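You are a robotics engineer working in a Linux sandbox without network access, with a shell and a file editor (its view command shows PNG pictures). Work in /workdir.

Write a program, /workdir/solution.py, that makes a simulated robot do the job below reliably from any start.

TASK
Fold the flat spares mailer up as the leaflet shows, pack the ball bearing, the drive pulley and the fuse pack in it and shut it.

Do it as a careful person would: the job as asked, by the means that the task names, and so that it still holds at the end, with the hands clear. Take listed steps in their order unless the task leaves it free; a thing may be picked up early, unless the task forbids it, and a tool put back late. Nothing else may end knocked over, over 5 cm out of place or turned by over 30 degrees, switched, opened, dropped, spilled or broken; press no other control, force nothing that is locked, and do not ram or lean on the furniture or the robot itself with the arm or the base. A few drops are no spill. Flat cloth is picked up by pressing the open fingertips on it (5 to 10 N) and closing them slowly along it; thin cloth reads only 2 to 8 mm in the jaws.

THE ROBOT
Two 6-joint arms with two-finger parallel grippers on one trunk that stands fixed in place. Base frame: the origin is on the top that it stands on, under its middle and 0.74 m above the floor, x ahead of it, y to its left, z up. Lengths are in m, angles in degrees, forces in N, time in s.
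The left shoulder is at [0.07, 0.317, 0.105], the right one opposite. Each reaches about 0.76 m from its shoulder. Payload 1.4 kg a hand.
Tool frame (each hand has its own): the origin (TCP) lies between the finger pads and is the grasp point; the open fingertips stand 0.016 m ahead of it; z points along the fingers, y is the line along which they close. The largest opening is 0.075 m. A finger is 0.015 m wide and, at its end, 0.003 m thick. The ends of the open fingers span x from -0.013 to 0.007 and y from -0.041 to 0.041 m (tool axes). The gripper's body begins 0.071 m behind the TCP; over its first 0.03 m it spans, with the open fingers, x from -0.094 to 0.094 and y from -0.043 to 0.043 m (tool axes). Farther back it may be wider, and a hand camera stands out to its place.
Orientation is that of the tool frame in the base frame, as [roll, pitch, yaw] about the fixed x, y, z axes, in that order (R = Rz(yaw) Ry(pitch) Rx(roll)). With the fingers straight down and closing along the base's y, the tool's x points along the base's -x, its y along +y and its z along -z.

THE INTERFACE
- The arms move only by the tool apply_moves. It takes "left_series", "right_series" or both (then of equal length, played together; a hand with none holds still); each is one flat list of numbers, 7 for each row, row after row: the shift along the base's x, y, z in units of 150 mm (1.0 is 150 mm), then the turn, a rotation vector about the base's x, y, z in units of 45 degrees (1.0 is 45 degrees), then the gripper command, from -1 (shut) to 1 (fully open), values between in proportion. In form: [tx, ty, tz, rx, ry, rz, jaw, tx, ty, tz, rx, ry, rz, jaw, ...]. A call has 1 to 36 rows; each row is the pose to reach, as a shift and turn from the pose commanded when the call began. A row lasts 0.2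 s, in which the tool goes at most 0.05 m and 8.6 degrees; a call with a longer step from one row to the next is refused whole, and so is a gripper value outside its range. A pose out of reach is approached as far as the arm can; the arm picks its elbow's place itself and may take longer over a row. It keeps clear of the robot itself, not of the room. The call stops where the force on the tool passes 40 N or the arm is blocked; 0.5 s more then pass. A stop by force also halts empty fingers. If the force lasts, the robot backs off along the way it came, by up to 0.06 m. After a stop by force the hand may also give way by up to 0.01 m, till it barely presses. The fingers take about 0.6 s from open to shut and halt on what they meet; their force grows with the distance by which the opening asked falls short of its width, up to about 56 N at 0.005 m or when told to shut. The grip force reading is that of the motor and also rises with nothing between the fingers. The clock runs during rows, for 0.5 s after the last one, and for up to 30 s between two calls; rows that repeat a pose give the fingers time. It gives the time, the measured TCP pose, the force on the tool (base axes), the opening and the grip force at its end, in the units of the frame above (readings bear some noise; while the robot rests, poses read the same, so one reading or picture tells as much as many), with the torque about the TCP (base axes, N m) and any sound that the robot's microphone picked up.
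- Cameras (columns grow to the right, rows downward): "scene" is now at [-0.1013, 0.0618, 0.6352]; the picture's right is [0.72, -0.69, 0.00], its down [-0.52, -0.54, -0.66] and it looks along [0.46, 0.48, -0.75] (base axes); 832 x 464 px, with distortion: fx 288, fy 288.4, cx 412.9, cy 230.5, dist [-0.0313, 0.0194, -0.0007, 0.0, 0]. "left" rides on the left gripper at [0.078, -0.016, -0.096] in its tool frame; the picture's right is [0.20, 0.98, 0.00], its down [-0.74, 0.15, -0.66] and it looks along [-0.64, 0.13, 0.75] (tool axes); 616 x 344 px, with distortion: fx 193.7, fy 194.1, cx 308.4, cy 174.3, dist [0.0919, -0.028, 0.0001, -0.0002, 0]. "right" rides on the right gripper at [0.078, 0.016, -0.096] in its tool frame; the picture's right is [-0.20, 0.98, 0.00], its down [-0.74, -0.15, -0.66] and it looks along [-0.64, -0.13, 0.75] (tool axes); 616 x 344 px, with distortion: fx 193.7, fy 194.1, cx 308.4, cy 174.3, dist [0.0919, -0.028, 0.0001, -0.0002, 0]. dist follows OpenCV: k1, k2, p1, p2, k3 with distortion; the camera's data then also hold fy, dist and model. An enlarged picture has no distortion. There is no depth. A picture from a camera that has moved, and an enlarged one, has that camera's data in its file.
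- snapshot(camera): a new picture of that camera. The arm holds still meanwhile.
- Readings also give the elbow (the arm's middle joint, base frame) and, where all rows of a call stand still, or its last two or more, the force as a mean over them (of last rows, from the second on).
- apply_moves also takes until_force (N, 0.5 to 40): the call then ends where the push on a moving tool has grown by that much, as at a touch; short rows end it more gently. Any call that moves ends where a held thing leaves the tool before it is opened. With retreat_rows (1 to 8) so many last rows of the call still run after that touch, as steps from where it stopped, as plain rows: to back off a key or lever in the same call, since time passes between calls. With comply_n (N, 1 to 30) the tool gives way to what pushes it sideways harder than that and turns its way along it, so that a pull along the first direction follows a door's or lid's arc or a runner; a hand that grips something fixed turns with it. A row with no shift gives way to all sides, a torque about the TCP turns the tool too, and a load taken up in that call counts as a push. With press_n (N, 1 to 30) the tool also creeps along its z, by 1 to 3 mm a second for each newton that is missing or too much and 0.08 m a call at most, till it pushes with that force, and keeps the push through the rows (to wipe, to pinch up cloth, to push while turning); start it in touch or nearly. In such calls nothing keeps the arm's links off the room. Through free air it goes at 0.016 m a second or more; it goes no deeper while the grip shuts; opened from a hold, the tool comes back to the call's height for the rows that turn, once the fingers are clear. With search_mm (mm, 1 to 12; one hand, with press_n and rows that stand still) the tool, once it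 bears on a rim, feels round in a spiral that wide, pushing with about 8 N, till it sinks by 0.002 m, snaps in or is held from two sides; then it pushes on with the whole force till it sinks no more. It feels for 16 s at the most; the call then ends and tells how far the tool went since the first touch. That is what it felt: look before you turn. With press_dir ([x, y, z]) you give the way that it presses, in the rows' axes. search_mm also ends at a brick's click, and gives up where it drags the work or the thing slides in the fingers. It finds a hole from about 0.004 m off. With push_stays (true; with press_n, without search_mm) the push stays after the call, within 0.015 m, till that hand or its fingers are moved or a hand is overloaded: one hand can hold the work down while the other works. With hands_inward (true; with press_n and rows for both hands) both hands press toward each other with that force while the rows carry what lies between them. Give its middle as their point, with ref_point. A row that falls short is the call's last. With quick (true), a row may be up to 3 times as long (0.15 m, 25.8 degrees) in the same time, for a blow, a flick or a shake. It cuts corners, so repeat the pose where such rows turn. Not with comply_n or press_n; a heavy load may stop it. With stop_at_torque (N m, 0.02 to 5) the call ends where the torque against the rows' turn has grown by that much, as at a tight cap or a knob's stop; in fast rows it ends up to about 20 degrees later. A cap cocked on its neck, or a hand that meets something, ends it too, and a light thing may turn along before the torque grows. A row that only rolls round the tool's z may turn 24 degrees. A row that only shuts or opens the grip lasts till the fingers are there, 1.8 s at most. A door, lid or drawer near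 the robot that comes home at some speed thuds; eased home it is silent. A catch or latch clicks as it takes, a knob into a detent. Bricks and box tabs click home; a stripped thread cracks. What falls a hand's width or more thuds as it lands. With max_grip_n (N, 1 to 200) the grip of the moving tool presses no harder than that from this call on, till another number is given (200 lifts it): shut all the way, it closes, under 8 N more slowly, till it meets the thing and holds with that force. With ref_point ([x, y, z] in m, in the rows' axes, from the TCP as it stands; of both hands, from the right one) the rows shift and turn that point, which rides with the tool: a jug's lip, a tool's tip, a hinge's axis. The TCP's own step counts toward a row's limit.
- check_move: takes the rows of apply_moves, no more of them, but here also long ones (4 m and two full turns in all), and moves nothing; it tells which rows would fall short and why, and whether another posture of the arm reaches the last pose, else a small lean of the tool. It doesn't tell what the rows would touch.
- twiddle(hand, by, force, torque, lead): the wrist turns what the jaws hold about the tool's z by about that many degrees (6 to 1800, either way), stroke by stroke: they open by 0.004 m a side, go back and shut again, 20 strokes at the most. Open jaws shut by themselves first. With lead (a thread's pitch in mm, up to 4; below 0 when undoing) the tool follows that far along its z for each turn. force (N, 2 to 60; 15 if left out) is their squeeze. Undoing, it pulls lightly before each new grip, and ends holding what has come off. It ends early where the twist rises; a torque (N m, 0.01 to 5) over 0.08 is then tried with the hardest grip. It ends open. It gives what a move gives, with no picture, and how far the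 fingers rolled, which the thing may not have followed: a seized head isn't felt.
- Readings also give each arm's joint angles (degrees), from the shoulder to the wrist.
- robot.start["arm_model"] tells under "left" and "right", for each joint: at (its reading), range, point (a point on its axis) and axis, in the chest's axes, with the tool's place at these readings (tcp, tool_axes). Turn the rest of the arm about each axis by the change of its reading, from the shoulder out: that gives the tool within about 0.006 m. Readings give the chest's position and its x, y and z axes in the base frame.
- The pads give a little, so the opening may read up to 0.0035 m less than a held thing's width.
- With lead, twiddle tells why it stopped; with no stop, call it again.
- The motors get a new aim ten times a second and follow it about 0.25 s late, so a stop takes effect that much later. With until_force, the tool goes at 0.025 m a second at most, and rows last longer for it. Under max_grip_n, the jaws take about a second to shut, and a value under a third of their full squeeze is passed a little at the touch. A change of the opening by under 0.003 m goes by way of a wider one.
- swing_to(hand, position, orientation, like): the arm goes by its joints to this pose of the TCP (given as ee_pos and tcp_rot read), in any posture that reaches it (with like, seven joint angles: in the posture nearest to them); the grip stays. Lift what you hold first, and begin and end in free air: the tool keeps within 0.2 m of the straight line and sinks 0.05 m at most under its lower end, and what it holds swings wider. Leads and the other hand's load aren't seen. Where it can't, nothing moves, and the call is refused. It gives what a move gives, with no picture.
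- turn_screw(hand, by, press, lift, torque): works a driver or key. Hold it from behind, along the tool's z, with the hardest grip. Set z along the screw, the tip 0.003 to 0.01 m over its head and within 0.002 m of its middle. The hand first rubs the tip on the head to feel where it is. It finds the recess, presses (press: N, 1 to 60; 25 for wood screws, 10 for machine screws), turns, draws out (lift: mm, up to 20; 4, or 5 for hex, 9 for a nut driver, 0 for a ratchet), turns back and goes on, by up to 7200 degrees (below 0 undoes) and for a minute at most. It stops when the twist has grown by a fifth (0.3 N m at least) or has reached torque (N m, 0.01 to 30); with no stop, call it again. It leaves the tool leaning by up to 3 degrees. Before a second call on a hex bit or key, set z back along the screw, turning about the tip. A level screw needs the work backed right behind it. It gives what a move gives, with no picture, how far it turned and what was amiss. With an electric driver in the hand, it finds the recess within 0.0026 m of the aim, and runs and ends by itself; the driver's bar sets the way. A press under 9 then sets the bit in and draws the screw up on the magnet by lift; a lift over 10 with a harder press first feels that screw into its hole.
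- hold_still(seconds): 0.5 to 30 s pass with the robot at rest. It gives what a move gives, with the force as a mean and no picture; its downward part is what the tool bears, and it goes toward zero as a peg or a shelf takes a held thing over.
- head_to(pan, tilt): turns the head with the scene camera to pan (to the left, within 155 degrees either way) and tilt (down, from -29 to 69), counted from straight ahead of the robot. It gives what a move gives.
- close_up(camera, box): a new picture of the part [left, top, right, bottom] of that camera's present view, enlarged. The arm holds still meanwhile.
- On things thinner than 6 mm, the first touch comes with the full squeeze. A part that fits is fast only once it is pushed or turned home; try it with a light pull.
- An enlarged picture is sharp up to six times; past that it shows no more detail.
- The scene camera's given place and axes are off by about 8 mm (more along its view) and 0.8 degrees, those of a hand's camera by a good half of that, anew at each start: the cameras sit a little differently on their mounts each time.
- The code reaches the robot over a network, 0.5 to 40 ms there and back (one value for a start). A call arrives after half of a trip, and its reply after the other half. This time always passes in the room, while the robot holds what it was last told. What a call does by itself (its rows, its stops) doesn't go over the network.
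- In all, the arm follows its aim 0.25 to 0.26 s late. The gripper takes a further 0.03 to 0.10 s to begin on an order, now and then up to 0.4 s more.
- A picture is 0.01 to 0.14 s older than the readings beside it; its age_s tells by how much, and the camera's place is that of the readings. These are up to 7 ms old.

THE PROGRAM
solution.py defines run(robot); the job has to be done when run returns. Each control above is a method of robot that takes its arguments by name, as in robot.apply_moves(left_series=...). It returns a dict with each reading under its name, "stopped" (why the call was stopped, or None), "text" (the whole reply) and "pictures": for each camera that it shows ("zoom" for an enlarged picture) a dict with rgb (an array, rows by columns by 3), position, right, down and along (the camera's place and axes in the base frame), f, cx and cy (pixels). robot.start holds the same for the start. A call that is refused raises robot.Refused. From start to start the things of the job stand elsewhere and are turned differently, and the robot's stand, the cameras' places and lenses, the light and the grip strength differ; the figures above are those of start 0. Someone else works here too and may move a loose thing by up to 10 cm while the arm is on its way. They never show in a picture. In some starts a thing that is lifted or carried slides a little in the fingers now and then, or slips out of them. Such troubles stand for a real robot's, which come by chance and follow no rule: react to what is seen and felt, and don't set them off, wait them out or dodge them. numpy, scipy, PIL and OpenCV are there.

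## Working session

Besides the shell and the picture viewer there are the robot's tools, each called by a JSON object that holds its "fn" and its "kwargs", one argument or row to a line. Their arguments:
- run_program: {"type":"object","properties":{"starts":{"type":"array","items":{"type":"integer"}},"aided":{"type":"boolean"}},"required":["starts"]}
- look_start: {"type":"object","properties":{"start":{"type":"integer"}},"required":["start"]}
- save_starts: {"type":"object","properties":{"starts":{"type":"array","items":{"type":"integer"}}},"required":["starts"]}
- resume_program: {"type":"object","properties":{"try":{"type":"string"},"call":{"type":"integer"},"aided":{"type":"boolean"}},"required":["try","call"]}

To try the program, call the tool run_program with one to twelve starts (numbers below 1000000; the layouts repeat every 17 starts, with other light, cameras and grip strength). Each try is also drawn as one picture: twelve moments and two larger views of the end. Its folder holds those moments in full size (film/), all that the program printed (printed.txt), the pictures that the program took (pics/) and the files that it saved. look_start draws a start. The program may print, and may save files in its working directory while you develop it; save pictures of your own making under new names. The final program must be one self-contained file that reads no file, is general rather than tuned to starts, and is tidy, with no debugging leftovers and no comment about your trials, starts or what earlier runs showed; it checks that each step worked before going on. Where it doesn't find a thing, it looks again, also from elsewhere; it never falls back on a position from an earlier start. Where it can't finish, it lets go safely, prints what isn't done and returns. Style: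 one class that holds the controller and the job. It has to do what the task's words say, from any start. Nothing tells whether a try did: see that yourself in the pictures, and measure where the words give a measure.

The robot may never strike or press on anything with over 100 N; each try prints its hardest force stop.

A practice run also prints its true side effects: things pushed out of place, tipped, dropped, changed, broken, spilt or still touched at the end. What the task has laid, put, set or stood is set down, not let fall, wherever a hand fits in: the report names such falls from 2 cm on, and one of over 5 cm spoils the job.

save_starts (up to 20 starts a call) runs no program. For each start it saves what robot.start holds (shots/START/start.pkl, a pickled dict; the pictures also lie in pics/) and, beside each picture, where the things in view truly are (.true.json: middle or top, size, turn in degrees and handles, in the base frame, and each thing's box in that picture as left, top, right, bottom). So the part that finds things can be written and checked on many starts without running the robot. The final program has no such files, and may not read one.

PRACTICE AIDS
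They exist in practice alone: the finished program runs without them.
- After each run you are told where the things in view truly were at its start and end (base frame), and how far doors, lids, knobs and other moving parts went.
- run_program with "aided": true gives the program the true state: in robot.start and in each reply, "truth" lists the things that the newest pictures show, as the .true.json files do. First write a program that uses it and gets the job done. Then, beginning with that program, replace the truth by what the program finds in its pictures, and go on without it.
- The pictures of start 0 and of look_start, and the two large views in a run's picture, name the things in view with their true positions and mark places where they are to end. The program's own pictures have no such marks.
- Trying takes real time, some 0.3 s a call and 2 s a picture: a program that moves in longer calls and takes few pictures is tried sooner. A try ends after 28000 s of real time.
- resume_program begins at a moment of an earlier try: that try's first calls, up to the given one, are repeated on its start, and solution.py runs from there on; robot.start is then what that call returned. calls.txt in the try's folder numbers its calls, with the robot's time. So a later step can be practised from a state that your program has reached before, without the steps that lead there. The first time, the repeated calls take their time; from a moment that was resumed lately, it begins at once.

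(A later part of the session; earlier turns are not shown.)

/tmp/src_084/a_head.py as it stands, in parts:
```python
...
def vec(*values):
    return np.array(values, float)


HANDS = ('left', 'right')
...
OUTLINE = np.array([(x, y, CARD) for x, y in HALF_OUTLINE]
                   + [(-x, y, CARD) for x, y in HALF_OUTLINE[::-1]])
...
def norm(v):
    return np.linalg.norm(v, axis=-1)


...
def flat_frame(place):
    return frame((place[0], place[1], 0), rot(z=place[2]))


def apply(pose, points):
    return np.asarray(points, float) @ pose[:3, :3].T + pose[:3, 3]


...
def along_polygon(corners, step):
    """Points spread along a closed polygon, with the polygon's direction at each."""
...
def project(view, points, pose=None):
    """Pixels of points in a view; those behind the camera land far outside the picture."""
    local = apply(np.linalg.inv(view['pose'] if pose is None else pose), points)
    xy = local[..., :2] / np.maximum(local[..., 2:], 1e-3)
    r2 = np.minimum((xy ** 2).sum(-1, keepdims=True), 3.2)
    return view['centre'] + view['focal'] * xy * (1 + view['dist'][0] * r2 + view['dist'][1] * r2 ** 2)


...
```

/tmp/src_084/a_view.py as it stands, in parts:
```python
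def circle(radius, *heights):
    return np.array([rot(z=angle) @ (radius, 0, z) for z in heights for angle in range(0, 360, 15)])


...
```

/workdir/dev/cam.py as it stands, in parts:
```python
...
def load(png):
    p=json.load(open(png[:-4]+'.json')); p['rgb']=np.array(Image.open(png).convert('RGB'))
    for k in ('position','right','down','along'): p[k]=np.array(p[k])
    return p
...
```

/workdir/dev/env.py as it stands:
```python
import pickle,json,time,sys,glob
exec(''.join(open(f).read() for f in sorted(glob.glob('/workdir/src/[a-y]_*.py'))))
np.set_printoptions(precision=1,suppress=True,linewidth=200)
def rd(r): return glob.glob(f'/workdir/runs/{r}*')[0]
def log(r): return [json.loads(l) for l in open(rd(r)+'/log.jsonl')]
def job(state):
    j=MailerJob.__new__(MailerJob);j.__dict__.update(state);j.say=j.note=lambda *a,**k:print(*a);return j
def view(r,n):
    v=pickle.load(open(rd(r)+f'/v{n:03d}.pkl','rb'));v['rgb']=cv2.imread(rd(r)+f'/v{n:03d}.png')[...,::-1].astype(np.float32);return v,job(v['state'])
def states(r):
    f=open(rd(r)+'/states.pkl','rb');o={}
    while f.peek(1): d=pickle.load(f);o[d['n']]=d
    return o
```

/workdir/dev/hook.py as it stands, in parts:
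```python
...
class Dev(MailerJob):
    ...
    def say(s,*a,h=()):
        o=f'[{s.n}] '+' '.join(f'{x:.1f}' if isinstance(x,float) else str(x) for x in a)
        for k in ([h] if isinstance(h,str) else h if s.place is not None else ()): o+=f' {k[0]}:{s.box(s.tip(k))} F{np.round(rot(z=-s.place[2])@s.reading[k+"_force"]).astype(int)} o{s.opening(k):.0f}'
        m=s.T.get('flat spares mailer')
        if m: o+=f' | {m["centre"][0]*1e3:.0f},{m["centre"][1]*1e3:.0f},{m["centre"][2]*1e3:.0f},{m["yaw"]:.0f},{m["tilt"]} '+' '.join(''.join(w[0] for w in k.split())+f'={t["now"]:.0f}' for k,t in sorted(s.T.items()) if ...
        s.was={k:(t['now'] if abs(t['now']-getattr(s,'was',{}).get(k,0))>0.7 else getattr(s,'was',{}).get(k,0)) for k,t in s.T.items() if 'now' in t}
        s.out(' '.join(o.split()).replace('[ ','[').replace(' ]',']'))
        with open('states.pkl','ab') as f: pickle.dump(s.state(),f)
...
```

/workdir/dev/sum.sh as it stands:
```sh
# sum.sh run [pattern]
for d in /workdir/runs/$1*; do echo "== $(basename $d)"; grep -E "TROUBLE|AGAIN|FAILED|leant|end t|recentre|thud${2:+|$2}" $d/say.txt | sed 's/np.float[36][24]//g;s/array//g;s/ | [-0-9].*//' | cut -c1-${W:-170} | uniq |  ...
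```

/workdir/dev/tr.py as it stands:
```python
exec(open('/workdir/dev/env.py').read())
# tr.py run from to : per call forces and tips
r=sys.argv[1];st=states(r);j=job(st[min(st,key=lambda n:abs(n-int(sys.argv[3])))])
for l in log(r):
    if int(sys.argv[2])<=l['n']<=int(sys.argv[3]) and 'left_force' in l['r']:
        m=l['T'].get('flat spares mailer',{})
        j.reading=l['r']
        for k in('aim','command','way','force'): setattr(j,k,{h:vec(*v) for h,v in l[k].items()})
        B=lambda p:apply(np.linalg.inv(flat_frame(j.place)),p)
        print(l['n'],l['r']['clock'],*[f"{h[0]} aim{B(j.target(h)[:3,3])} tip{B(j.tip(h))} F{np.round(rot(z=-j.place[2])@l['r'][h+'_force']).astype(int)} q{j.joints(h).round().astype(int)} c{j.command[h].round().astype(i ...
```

View /workdir/runs/084_start34/film.png

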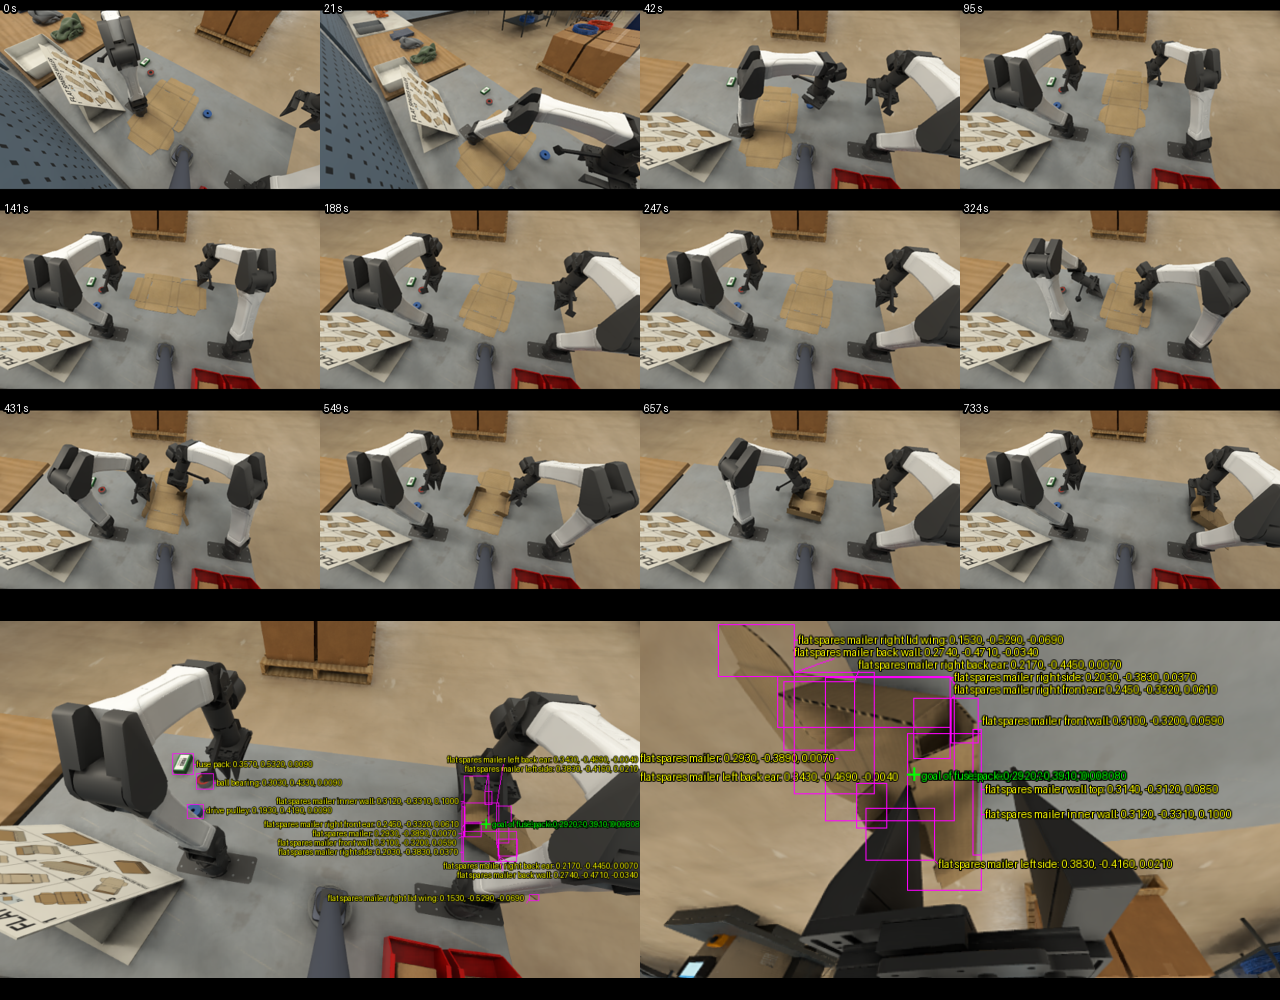

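```bash
cd /workdir; f() { sed 's/np.float[36][24]//g;s/array//g' | cut -c1-${1:-230}; }; grep -E "pick|park|TROUBLE|>>|OK [016]" runs/084_start36/say.txt | f | sed 's/ | [-0-9].*//' | awk '!s[substr($0,8,40)]++' | head -20; echo; sed -n '1,/AGAIN/p' runs/084_start40/say.txt | grep -vE "see |drag " | f 200 | tail -58
```

```text
[25] OK 0 survey
[26] pick drive pulley [431.5 -58.7 127.5] 19.8 right 280 0
[51] park ((25.62932976092999), (60.0), (-132.0), 340)
[163] OK 1 lay_out
  >>294 heard: click, click
[359] OK 6 fold_wings
[364] pick ball bearing [403.8 449.8 -607.8] 40.0 left 120 0
[385] pick drive pulley [60. -132. 160.] 29.3628 right 340 0
  >>394 right hand out of reach, approached as far as the arm can: row 3 (row 3: the arm would meet the robot's body; short by 0.005 m and 0.0 degrees)
[394] TROUBLE put_in a hand fell short of its path
[404] pick drive pulley [56.5 -137.6 292.5] 24.5752 right 340 0
[422] pick drive pulley [56.9 -137.5 112.5] 24.5752 right 340 0
[441] pick drive pulley [56.9 -137.3 -112.5] 24.5752 right 340 0
[459] pick drive pulley [56.6 -137.2 67.5] 24.5752 right 340 0

[77] gripped [324.6 -547.7 60.] [324.8 -549.3 3.1] 43.3 | 236,-300,2,168,0
[84] park ((36.73185067749964), (144.0), (-624.0), 280) | 236,-300,2,168,0
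[88] slid 1.1 | 236,-300,2,168,0
[92] pick fuse pack [262.5 -16. 14.9] 48.1 right 14.9 0 | 236,-300,2,168,0
  (94) sight right [-13.2 -0.9 3.3 -0.8 1.1 -1.7] 99
[102] gripped [247.2 -15.4 15.] [246.8 -16.9 1.1] 39.0 | 236,-300,2,168,0
[109] park ((30.793385732228955), (28.0), (-520.0), 260) | 236,-300,2,168,0
[112] slid -1.5 | 236,-300,2,168,0
[115] cleared | 236,-300,2,168,0
  (124) tips left [([-5.7, 2.1]), ([-3.5, 0.8])]
  (125) sight left [ 5.9 -0.5 5.9 -1.4 -1.8 -0.4] 197
  (126) sight right [ 6.2 3.2 2.1 -0. -0.5 1.2] 147
  >>127 right hand out of reach, approached as far as the arm can: row 12 (row 12: the arm would meet the robot's body; short by 0.006 m and 0.0 degrees)
[127] TROUBLE drag_along a hand fell short of its path | 239,-285,2,168,0
  (139) sight left [-0.4 0. 0. 0. -0. -0.3] 166
  (140) sight right [-0.4 3. 0.9 0. -0.1 0.4] 141
  (149) sight left [-3.2 1.6 -1.8 0.1 -0.4 -0.8] 83
  (150) sight right [-8.6 9.9 -1.2 -0.2 0.7 0.1] 198
  (160) sight left [ 3.7 1.7 -5.6 -0.4 0.6 0.7] 117
  (161) sight right [ 1. 6.2 6.6 -0.4 0.1 0.1] 211
  (172) sight left [ 5.7 -11.1 -17.2 0.4 0.3 -0.2] 146
  (173) sight right [ 8.9 -11.4 -9.3 0.1 0.6 0.3] 157
[181] dragged | 300,2,2,-93,0
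  (183) sight left [-18.3 -15.7 -14.1 -0.8 0.2 -0.4] 196
  (184) sight right [ 10.9 -15. -11.2 -0.5 0.5 0.6] 177
  (186) sight left [ 0. 3.6 -0.5 0.4 0.4 0.7] 133
  (187) sight right [-0.9 1.8 0.5 -0.5 0.1 -0.4] 112
  (189) sight left [ 0.9 1.2 -1.7 -0.6 -0.2 -0.3] 128
  (190) sight right [ 1.6 -0.4 -0.9 0.1 0. 0.4] 111
  (192) sight left [ 61.7 -132.2 8.4 -2.8 -13.7 -11.1] 84
  (193) sight right [ 326.8 -187.9 327.6 28.9 -82.3 -73.2] 65
  (195) sight left [ 135.8 -112.5 -2.7 -17.2 -16.2 -12. ] 104
  (196) sight right [ 3. -10. -2.9 0.2 0.1 0.2] 93
  (198) sight left [-39.4 -5. -52.9 -5.5 7.3 2.6] 90
  (199) sight right [ 3.5 0. -2.8 0.8 -0. -0. ] 160
  (201) sight left [309.4 -56.6 79.8 -0.7 -24.7 -4.3] 106
  (202) sight right [-2. -0.6 0.3 0.3 0.6 0.3] 147
  (204) sight left [-23.8 41.4 4.2 12.2 4.5 5. ] 175
  (205) sight right [-1.2 1.1 0.7 -0.1 0.7 0. ] 126
  (211) sight left [-5.6 7.9 -5. 3.1 0.9 1.3] 134
  (212) sight right [-2.5 2.2 -2.3 0.6 -0. -0.1] 125
[220] OK 1 lay_out | 285,-2,2,-93,0
[227] in l:[-78.2 36.7 12.6] F[-5 -5 0] o75 r:[77.7 -3.1 3.3] F[10 1 25] o0 | 285,-2,2,-93,0
[228] pried l:[-58.2 42.9 33.2] F[-6 -6 -2] o75 | 285,-2,2,-93,0
[229] held l:[-58.4 42.8 33.7] F[-6 -5 -2] o75 | 285,-1,2,-93,0
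[240] in l:[-81.1 -14.8 -12.6] F[-5 0 16] o0 r:[138.1 0.7 -0.6] F[19 -6 1] o75 | 285,-1,2,-93,0
[241] pried r:[137.2 -0.1 19.4] F[21 -6 -1] o75 | 284,0,9,-93,5 ls=5 rs=1
[242] held r:[137.1 -0.4 20.4] F[21 -5 -1] o75 | 284,0,9,-93,5
obs247 [268.3 2.1 -92.2] err[-0.3 -0.2 -0.1] 163 1.00 ls=-0-1 rs=1+1
[254] in l:[-78.2 35.5 11.9] F[-4 -4 -1] o75 r:[78.3 -2.3 3.4] F[9 2 25] o0 | 284,0,2,-93,0 ls=-0
[255] pried l:[-59.6 43.3 32.1] F[-6 -6 -3] o75 | 284,0,2,-93,0
[256] held l:[-59.7 43.1 32.7] F[-5 -5 -3] o75 | 284,1,2,-93,0
[259] rests | 284,2,2,-93,0
[264] under l:[-124.1 0.3 1.9] F[-2 1 4] o0 | 284,2,2,-93,0
[269] -49,-5.3,21.7 F-1,1,3 0/0 ;266 -46,-10.1,10.9 F-1,2,2 0/0 ;267 -46,-10.1,9.2 F-1,2,4 0/0 ;268 -46,-10.1,9.0 F-1,-0,1 0/0 ;269 | 284,2,2,-93,0
[270] over l:[-46.6 -11. 8.9] F[0 -1 1] o0 | 284,2,2,-93,0
obs274 [267.8 3.9 -92. ] err[-0.5 -0. -0.1] 147 1.00 ls=0-0 lfe=0+1 lbe=0-1
[274] AGAIN ['left side'] | 284,2,2,-93,0
```

```bash
cd /workdir; cat > /tmp/t.py <<'EOF'
exec(open('/workdir/dev/env.py').read())
ims=[]
for n in (186,189,192,193,196,149):
    v,j=view('084_start40',n);im=v['rgb'][...,::-1].astype(np.uint8).copy()
    for p in project(v,apply(flat_frame(j.place),along_polygon(OUTLINE,8)[0])): cv2.circle(im,tuple(int(a) for a in p.clip(-99,999)),1,(0,255,0),-1)
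    ims.append(cv2.resize(im,None,fx=.8,fy=.8))
cv2.imwrite('/tmp/s.png',np.vstack([np.hstack(ims[:3]),np.hstack(ims[3:])]))
import re
S={}
for d in sorted(glob.glob('/workdir/runs/08[34]*')):
    t=open(d+'/say.txt').read()
    if 'dragged' not in t or d.endswith('40'): continue
    for ph,part in zip('ab',t.split('dragged')):
      for h in HANDS:
        for i,m in enumerate(re.findall(r'sight '+h+r' \[(.*?)\] (\d+)',part)):
            x=vec(*map(float,m[0].split()))
            S.setdefault((ph,min(i,2 if ph=='a' else 8)),[]).append((norm(x[:3]),norm(x[3:]),int(m[1])))
for k,v in S.items():
    v=np.array(v);g=v[v[:,2]>=80];print(k,len(v),len(g),np.sort(g[:,0])[-5:],np.sort(g[:,1])[-5:],np.sort(v[:,2])[:6])
EOF
python3 /tmp/t.py
```

```text
('a', 0) 42 39 [22.9 23.4 24.1 24.1 24.3] [4.3 4.4 4.6 4.7 5.2] [  0.  51.  52.  98.  99. 118.]
('a', 1) 42 40 [ 9.9 10.8 11.  16.3 21.2] [1.8 1.8 1.9 2.7 4.9] [  0.   0. 115. 129. 138. 142.]
('a', 2) 189 183 [21.2 21.2 21.3 21.6 24.6] [1.4 1.4 1.7 1.8 5. ] [41. 45. 45. 49. 62. 74.]
('b', 0) 42 42 [20.3 21.5 22.7 23.  23.7] [1.2 1.3 1.4 1.5 1.7] [204. 205. 211. 211. 224. 225.]
('b', 1) 42 42 [4.8 5.1 5.1 5.2 6.3] [1.3 1.3 1.3 1.4 1.4] [135. 144. 162. 162. 163. 165.]
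('b', 2) 42 42 [3.1 3.1 3.3 3.3 3.5] [0.7 0.9 1.  1.  1.2] [126. 126. 128. 137. 142. 143.]
('b', 3) 42 42 [  6.7   6.9   7.1  10.3 469.9] [ 0.9  0.9  0.9  1.6 58.8] [ 88.  93.  96.  99. 108. 108.]
('b', 4) 42 42 [ 4.9  4.9  5.   5.1 28.1] [0.8 0.8 0.9 0.9 2.8] [121. 137. 140. 150. 153. 159.]
('b', 5) 42 42 [4.8 4.8 5.2 5.3 5.8] [0.8 0.8 0.9 0.9 1.1] [191. 193. 194. 199. 205. 206.]
('b', 6) 42 42 [2.3 2.3 2.4 2.4 2.7] [0.8 0.9 0.9 0.9 0.9] [170. 180. 184. 192. 193. 196.]
('b', 7) 42 42 [3.1 3.2 3.2 4.7 5.6] [1.  1.  1.  1.  1.2] [148. 160. 175. 177. 188. 189.]
('b', 8) 20 20 [3.5 3.7 3.7 5.6 6.2] [0.7 0.7 0.8 0.8 0.9] [129. 131. 135. 150. 162. 164.]
```

View /tmp/s.png

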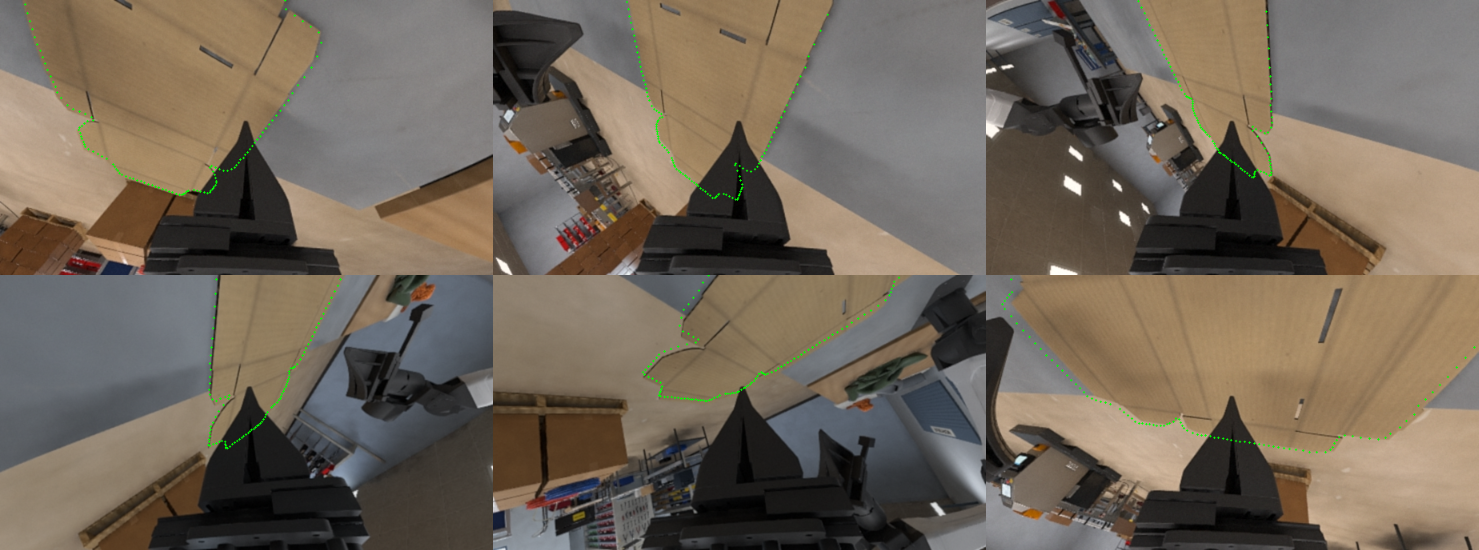

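```bash
cd /workdir; f() { sed 's/np.float[36][24]//g;s/array//g;s/ | [-0-9].*//' | cut -c1-${1:-200}; }; awk '/^\[385\]/,/^\[422\]/' runs/084_start36/say.txt | f; python3 dev/tr.py 084_start36 392 394 right; echo; grep -B4 -A1 TROUBLE runs/084_start44/say.txt | f; cat /tmp/spots.err; wc -l /tmp/spots?.txt
```

```text
[385] pick drive pulley [60. -132. 160.] 29.3628 right 340 0
  (388) see drive pulley ((0.7351780572096686), ([ 56.8, -137.9, 187.5]))
  (393) see drive pulley ((0.904066025101968), ([ 56.5, -137.6, 292.5]))
  >>394 right hand out of reach, approached as far as the arm can: row 3 (row 3: the arm would meet the robot's body; short by 0.005 m and 0.0 degrees)
[394] TROUBLE put_in a hand fell short of its path
obs402 [279.2 11.9 -89.9] err[ 0.3 -0.2 -0.1] 190 0.98
  (403) see drive pulley
[404] pick drive pulley [56.5 -137.6 292.5] 24.5752 right 340 0
  (407) see drive pulley ((0.7968838513062177), ([ 55.5, -138.1, 112.5]))
  (410) see drive pulley ((0.9986148416629794), ([ 56.9, -137.5, 112.5]))
  >>411 right hand out of reach, approached as far as the arm can: row 3 (row 3: the arm would meet the robot's body; short by 0.005 m and 0.0 degrees)
[411] TROUBLE put_in a hand fell short of its path
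obs420 [279.2 11.9 -89.9] err[ 0.3 -0.2 -0.1] 190 0.99
  (421) see drive pulley
[422] pick drive pulley [56.9 -137.5 112.5] 24.5752 right 340 0
392 969.6 r aim[ 149.6 -222.6   34. ] tip[ 149.7 -220.7   34.8] F[-4  2  1] q[ 78 -26 140  64  -2  98] c[ 77 -27 139  64   0  98]
394 970.8 r aim[ 149.3 -222.9    4. ] tip[ 148.2 -221.9   19.1] F[1 2 3] q[ 78 -25 143  60  -2  98] c[ 78 -27 141  64  -2  98]

  (333) see ball bearing ((0.2776695199463088), ([ 517.2, 295.8, -592.5]))
[335] gripped [517.2 295.8 -592.5] [516.6 295.3 4.6] 46.5
[342] park ((28.895029089918236), (52.0), (472.0), 20)
  >>344 stopped in row 19 (left hand): the force on the tool passed its limit at 43 N (the readings are from after the stop); the commanded pose is now the measured one
[344] TROUBLE put_in stopped in row 19 (left hand): the force on the tool passed its limit at 43 N (the readings are from after the stop); the commanded pose is now the measured one
  >>345 the left forearm leant on something, up to 6 N
--
obs353 [283.2 -0.5 -89.9] err[-0.1 -0. 0. ] 187 0.99
  (354) see ball bearing
[355] pick ball bearing [517.2 295.8 -592.5] 14.5 left 120 0
  (358) see ball bearing
[358] TROUBLE put_in the ball bearing is no longer there
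obs362 [283.2 -0.5 -89.9] err[-0.1 -0. 0. ] 191 0.95
--
  (426) see fuse pack ((0.3840685457147044), ([428.8, 418.5, 9.5]))
[428] gripped [428.8 418.5 9.5] [429.5 417.1 3.4] 38.9
[435] park ((30.84267499432685), (52.0), (472.0), 20)
  >>437 stopped in row 13 (left hand): the force on the tool passed its limit at 40 N (the readings are from after the stop); the commanded pose is now the measured one
[437] TROUBLE put_in stopped in row 13 (left hand): the force on the tool passed its limit at 40 N (the readings are from after the stop); the commanded pose is now the measured one
  >>438 the left forearm leant on something, up to 10 N
--
obs446 [283.2 -0.5 -89.9] err[-0.1 -0. 0. ] 203 1.00
  (447) see fuse pack
[448] pick fuse pack [428.8 418.5 9.5] 16.6 left 9.5 0
  (451) see fuse pack
[451] TROUBLE put_in the fuse pack is no longer there
obs455 [283.2 -0.5 -89.9] err[-0.1 -0.1 0. ] 203 1.00
  105 /tmp/spotsA.txt
  100 /tmp/spotsB.txt
  205 total
```

```bash
cd /workdir; cat > dev/best.py <<'EOF'
import re,sys
R={}
for f in sys.argv[1:]:
  for l in open(f):
    p,*S=l.strip().split(' | ')
    for s in S:
        k,J,L,O=s.split();R.setdefault(k,{})[p]=tuple(int(x[1:].split(':')[0]) for x in(J,L,O))
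sc=lambda v:min(3*v[0],v[1],v[2]-18)
for k,d in R.items(): print(k,' '.join(f'{p}:{v}'.replace(' ','') for p,v in sorted(d.items(),key=lambda a:-sc(a[1]))[:7]))
EOF
python3 dev/best.py /tmp/spotsA.txt /tmp/spotsB.txt
```

```text
sides 240,110,-95:(10,3,27) 260,110,-95:(10,3,40) 240,110,-88:(11,10,18) 240,95,-88:(12,4,16) 220,110,-95:(9,3,14) 240,80,-88:(12,-4,15) 260,95,-88:(12,-8,32)
ears 240,65,-81:(8,1,24) 260,95,-88:(3,1,21) 240,65,-74:(0,0,32) 240,80,-81:(9,6,18) 240,80,-74:(1,0,33) 220,65,-74:(4,7,16) 240,95,-81:(7,4,15)
frontR 260,95,-74:(7,18,38) 260,110,-74:(9,18,35) 260,80,-74:(5,18,44) 240,50,-74:(6,13,28) 240,65,-74:(9,28,27) 240,80,-74:(11,38,27) 260,65,-74:(2,18,45)
frontL 260,50,-74:(7,13,24) 260,65,-67:(8,18,17) 240,50,-74:(8,13,15) 260,35,-74:(9,-2,14) 260,65,-74:(6,18,14) 260,80,-67:(6,17,9) 240,50,-81:(5,-10,12)
backR 170,120,-70:(12,-58,1) 170,120,-80:(12,-66,3) 170,90,-80:(12,-67,7) 170,120,-100:(12,-68,8) 170,120,-90:(12,-70,7) 195,90,-80:(12,-70,17) 170,30,-70:(12,-71,38)
backL 245,60,-70:(6,24,45) 245,90,-70:(6,25,45) 220,90,-80:(3,17,45) 195,60,-80:(4,3,45) 220,90,-70:(1,50,45) 220,60,-80:(9,2,45) 220,60,-70:(0,26,45)
wing1 170,30,-90:(8,30,45) 170,0,-90:(10,23,45) 195,0,-100:(5,18,45) 195,60,-90:(4,9,45) 170,0,-100:(2,34,45) 195,30,-90:(8,5,45) 170,60,-90:(1,27,45)
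wing2 170,60,-80:(12,38,45) 170,90,-80:(12,58,45) 170,120,-90:(12,60,45) 170,120,-80:(10,60,45) 195,60,-80:(12,31,45) 195,60,-70:(9,28,45) 195,90,-90:(12,33,45)
shutR 195,0,-100:(12,-16,5) 195,120,-100:(-1,-16,3) 195,30,-100:(11,-17,2) 170,120,-70:(-1,-18,1) 195,60,-100:(6,-18,1) 195,90,-100:(2,-18,1) 170,0,-90:(-3,-17,-1)
shutL 220,30,-80:(12,47,40) 245,30,-80:(12,22,45) 220,60,-90:(7,36,40) 245,0,-80:(12,23,39) 245,60,-80:(12,21,42) 220,30,-90:(6,37,45) 245,0,-90:(12,14,39)
```

```bash
cd /workdir; grep -E "pick" runs/084_start44/say.txt | cut -c1-80; python3 dev/tr.py 084_start44 343 346 left;python3 dev/tr.py 084_start44 436 438 left; ls runs/084_start44/film; python3 - <<'EOF'
import cv2,numpy as np,glob
d='/workdir/runs/084_start44/'
b=cv2.imread(d+'map.png');b=cv2.resize(b,(832,464))
import pickle
S=[p for p in sorted(glob.glob(d+'v0[012]*.pkl')) if pickle.load(open(p,'rb'))['focal'][0]<300]
print(S)
a=[cv2.resize(cv2.imread(p[:-3]+'png'),(832,464)) for p in (S[2],S[4])]+[cv2.resize(cv2.imread(sorted(glob.glob(d+'film/*'))[9]),(832,464))]
cv2.imwrite('/tmp/s.png',np.vstack([np.hstack([b,a[2]]),np.hstack(a[:2])]))
EOF
```

```text
[26] pick drive pulley [91.6 -96.3 52.5] 36.575195 right 20 0 | 318,157,2,172,0
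[323] pick ball bearing [527.5 291.7 -538.7] 106.5 left 0 24 | 280,11,2,-89,0
[355] pick ball bearing [517.2 295.8 -592.5] 14.5 left 120 0 | 280,11,2,-89,0
[370] pick ball bearing [243.6 461.5 634.6] -5.0 left 40 0 | 280,11,2,-89,0
[393] pick drive pulley [176. -184. -80.] 42.4 right 80 0 | 280,11,2,-89,0
[417] pick fuse pack [448.9 431.4 10.] 23.0 left 10.0 12 | 280,11,2,-89,0
[448] pick fuse pack [428.8 418.5 9.5] 16.6 left 9.5 0 | 280,11,2,-89,0
[472] pick fuse pack [224.8 451.5 26.6] -5.0 left 26.6 0 | 280,11,2,-89,0
344 873.3 l aim[-472.7 -230.8   45. ] tip[-471.   -94.9   87.5] F[ 7 -1 -4] q[ 75 -15 123  65 -33  58] c[ 0 26 87 42  2  3]
345 876.9 l aim[-471.   -94.5    7. ] tip[-459.1  -68.9   65. ] F[3 3 3] q[ 73 -16 132  55 -39  51] c[ 75 -15 123  65 -33  58]
346 878.2 l aim[-459.5  -69.9   64.7] tip[-448.   -66.5   71.9] F[7 1 6] q[ 73 -16 131  58 -41  51] c[ 73 -16 132  55 -39  51]
437 989.0 l aim[-472.8 -230.6   45. ] tip[-471.3 -100.2   89.7] F[ 5 -1 -2] q[ 76 -17 125  64 -32  56] c[19 23 90 54 -1 10]
438 992.4 l aim[-471.3  -99.8    7. ] tip[-462.   -74.6   64.7] F[2 2 3] q[ 75 -18 134  53 -38  50] c[ 76 -17 125  64 -32  56]
00_0s.png
01_27s.png
02_82s.png
03_131s.png
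04_210s.png
05_328s.png
06_533s.png
07_662s.png
08_830s.png
09_956s.png
10_1026s.png
11_1155s.png
['/workdir/runs/084_start44/v029.pkl']Traceback (most recent call last):
  File "<stdin>", line 7, in <module>
IndexError: list index out of range
```

View /tmp/s.png

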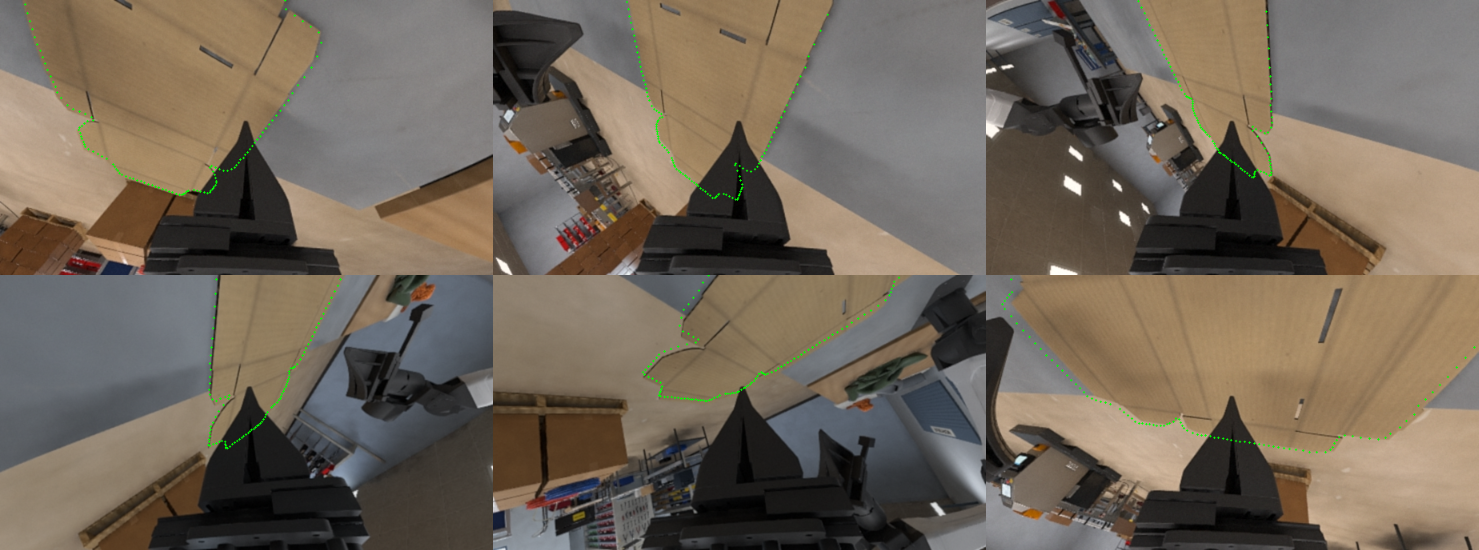

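```bash
cd /workdir; python3 - <<'EOF'
import cv2,numpy as np,glob
d='/workdir/runs/084_start44/'
a=[cv2.resize(cv2.imread(p),(760,424)) for p in (d+'map.png',d+'film/09_956s.png')]
cv2.imwrite('/tmp/s.png',np.hstack(a))
EOF
```

```text
(no output)
```

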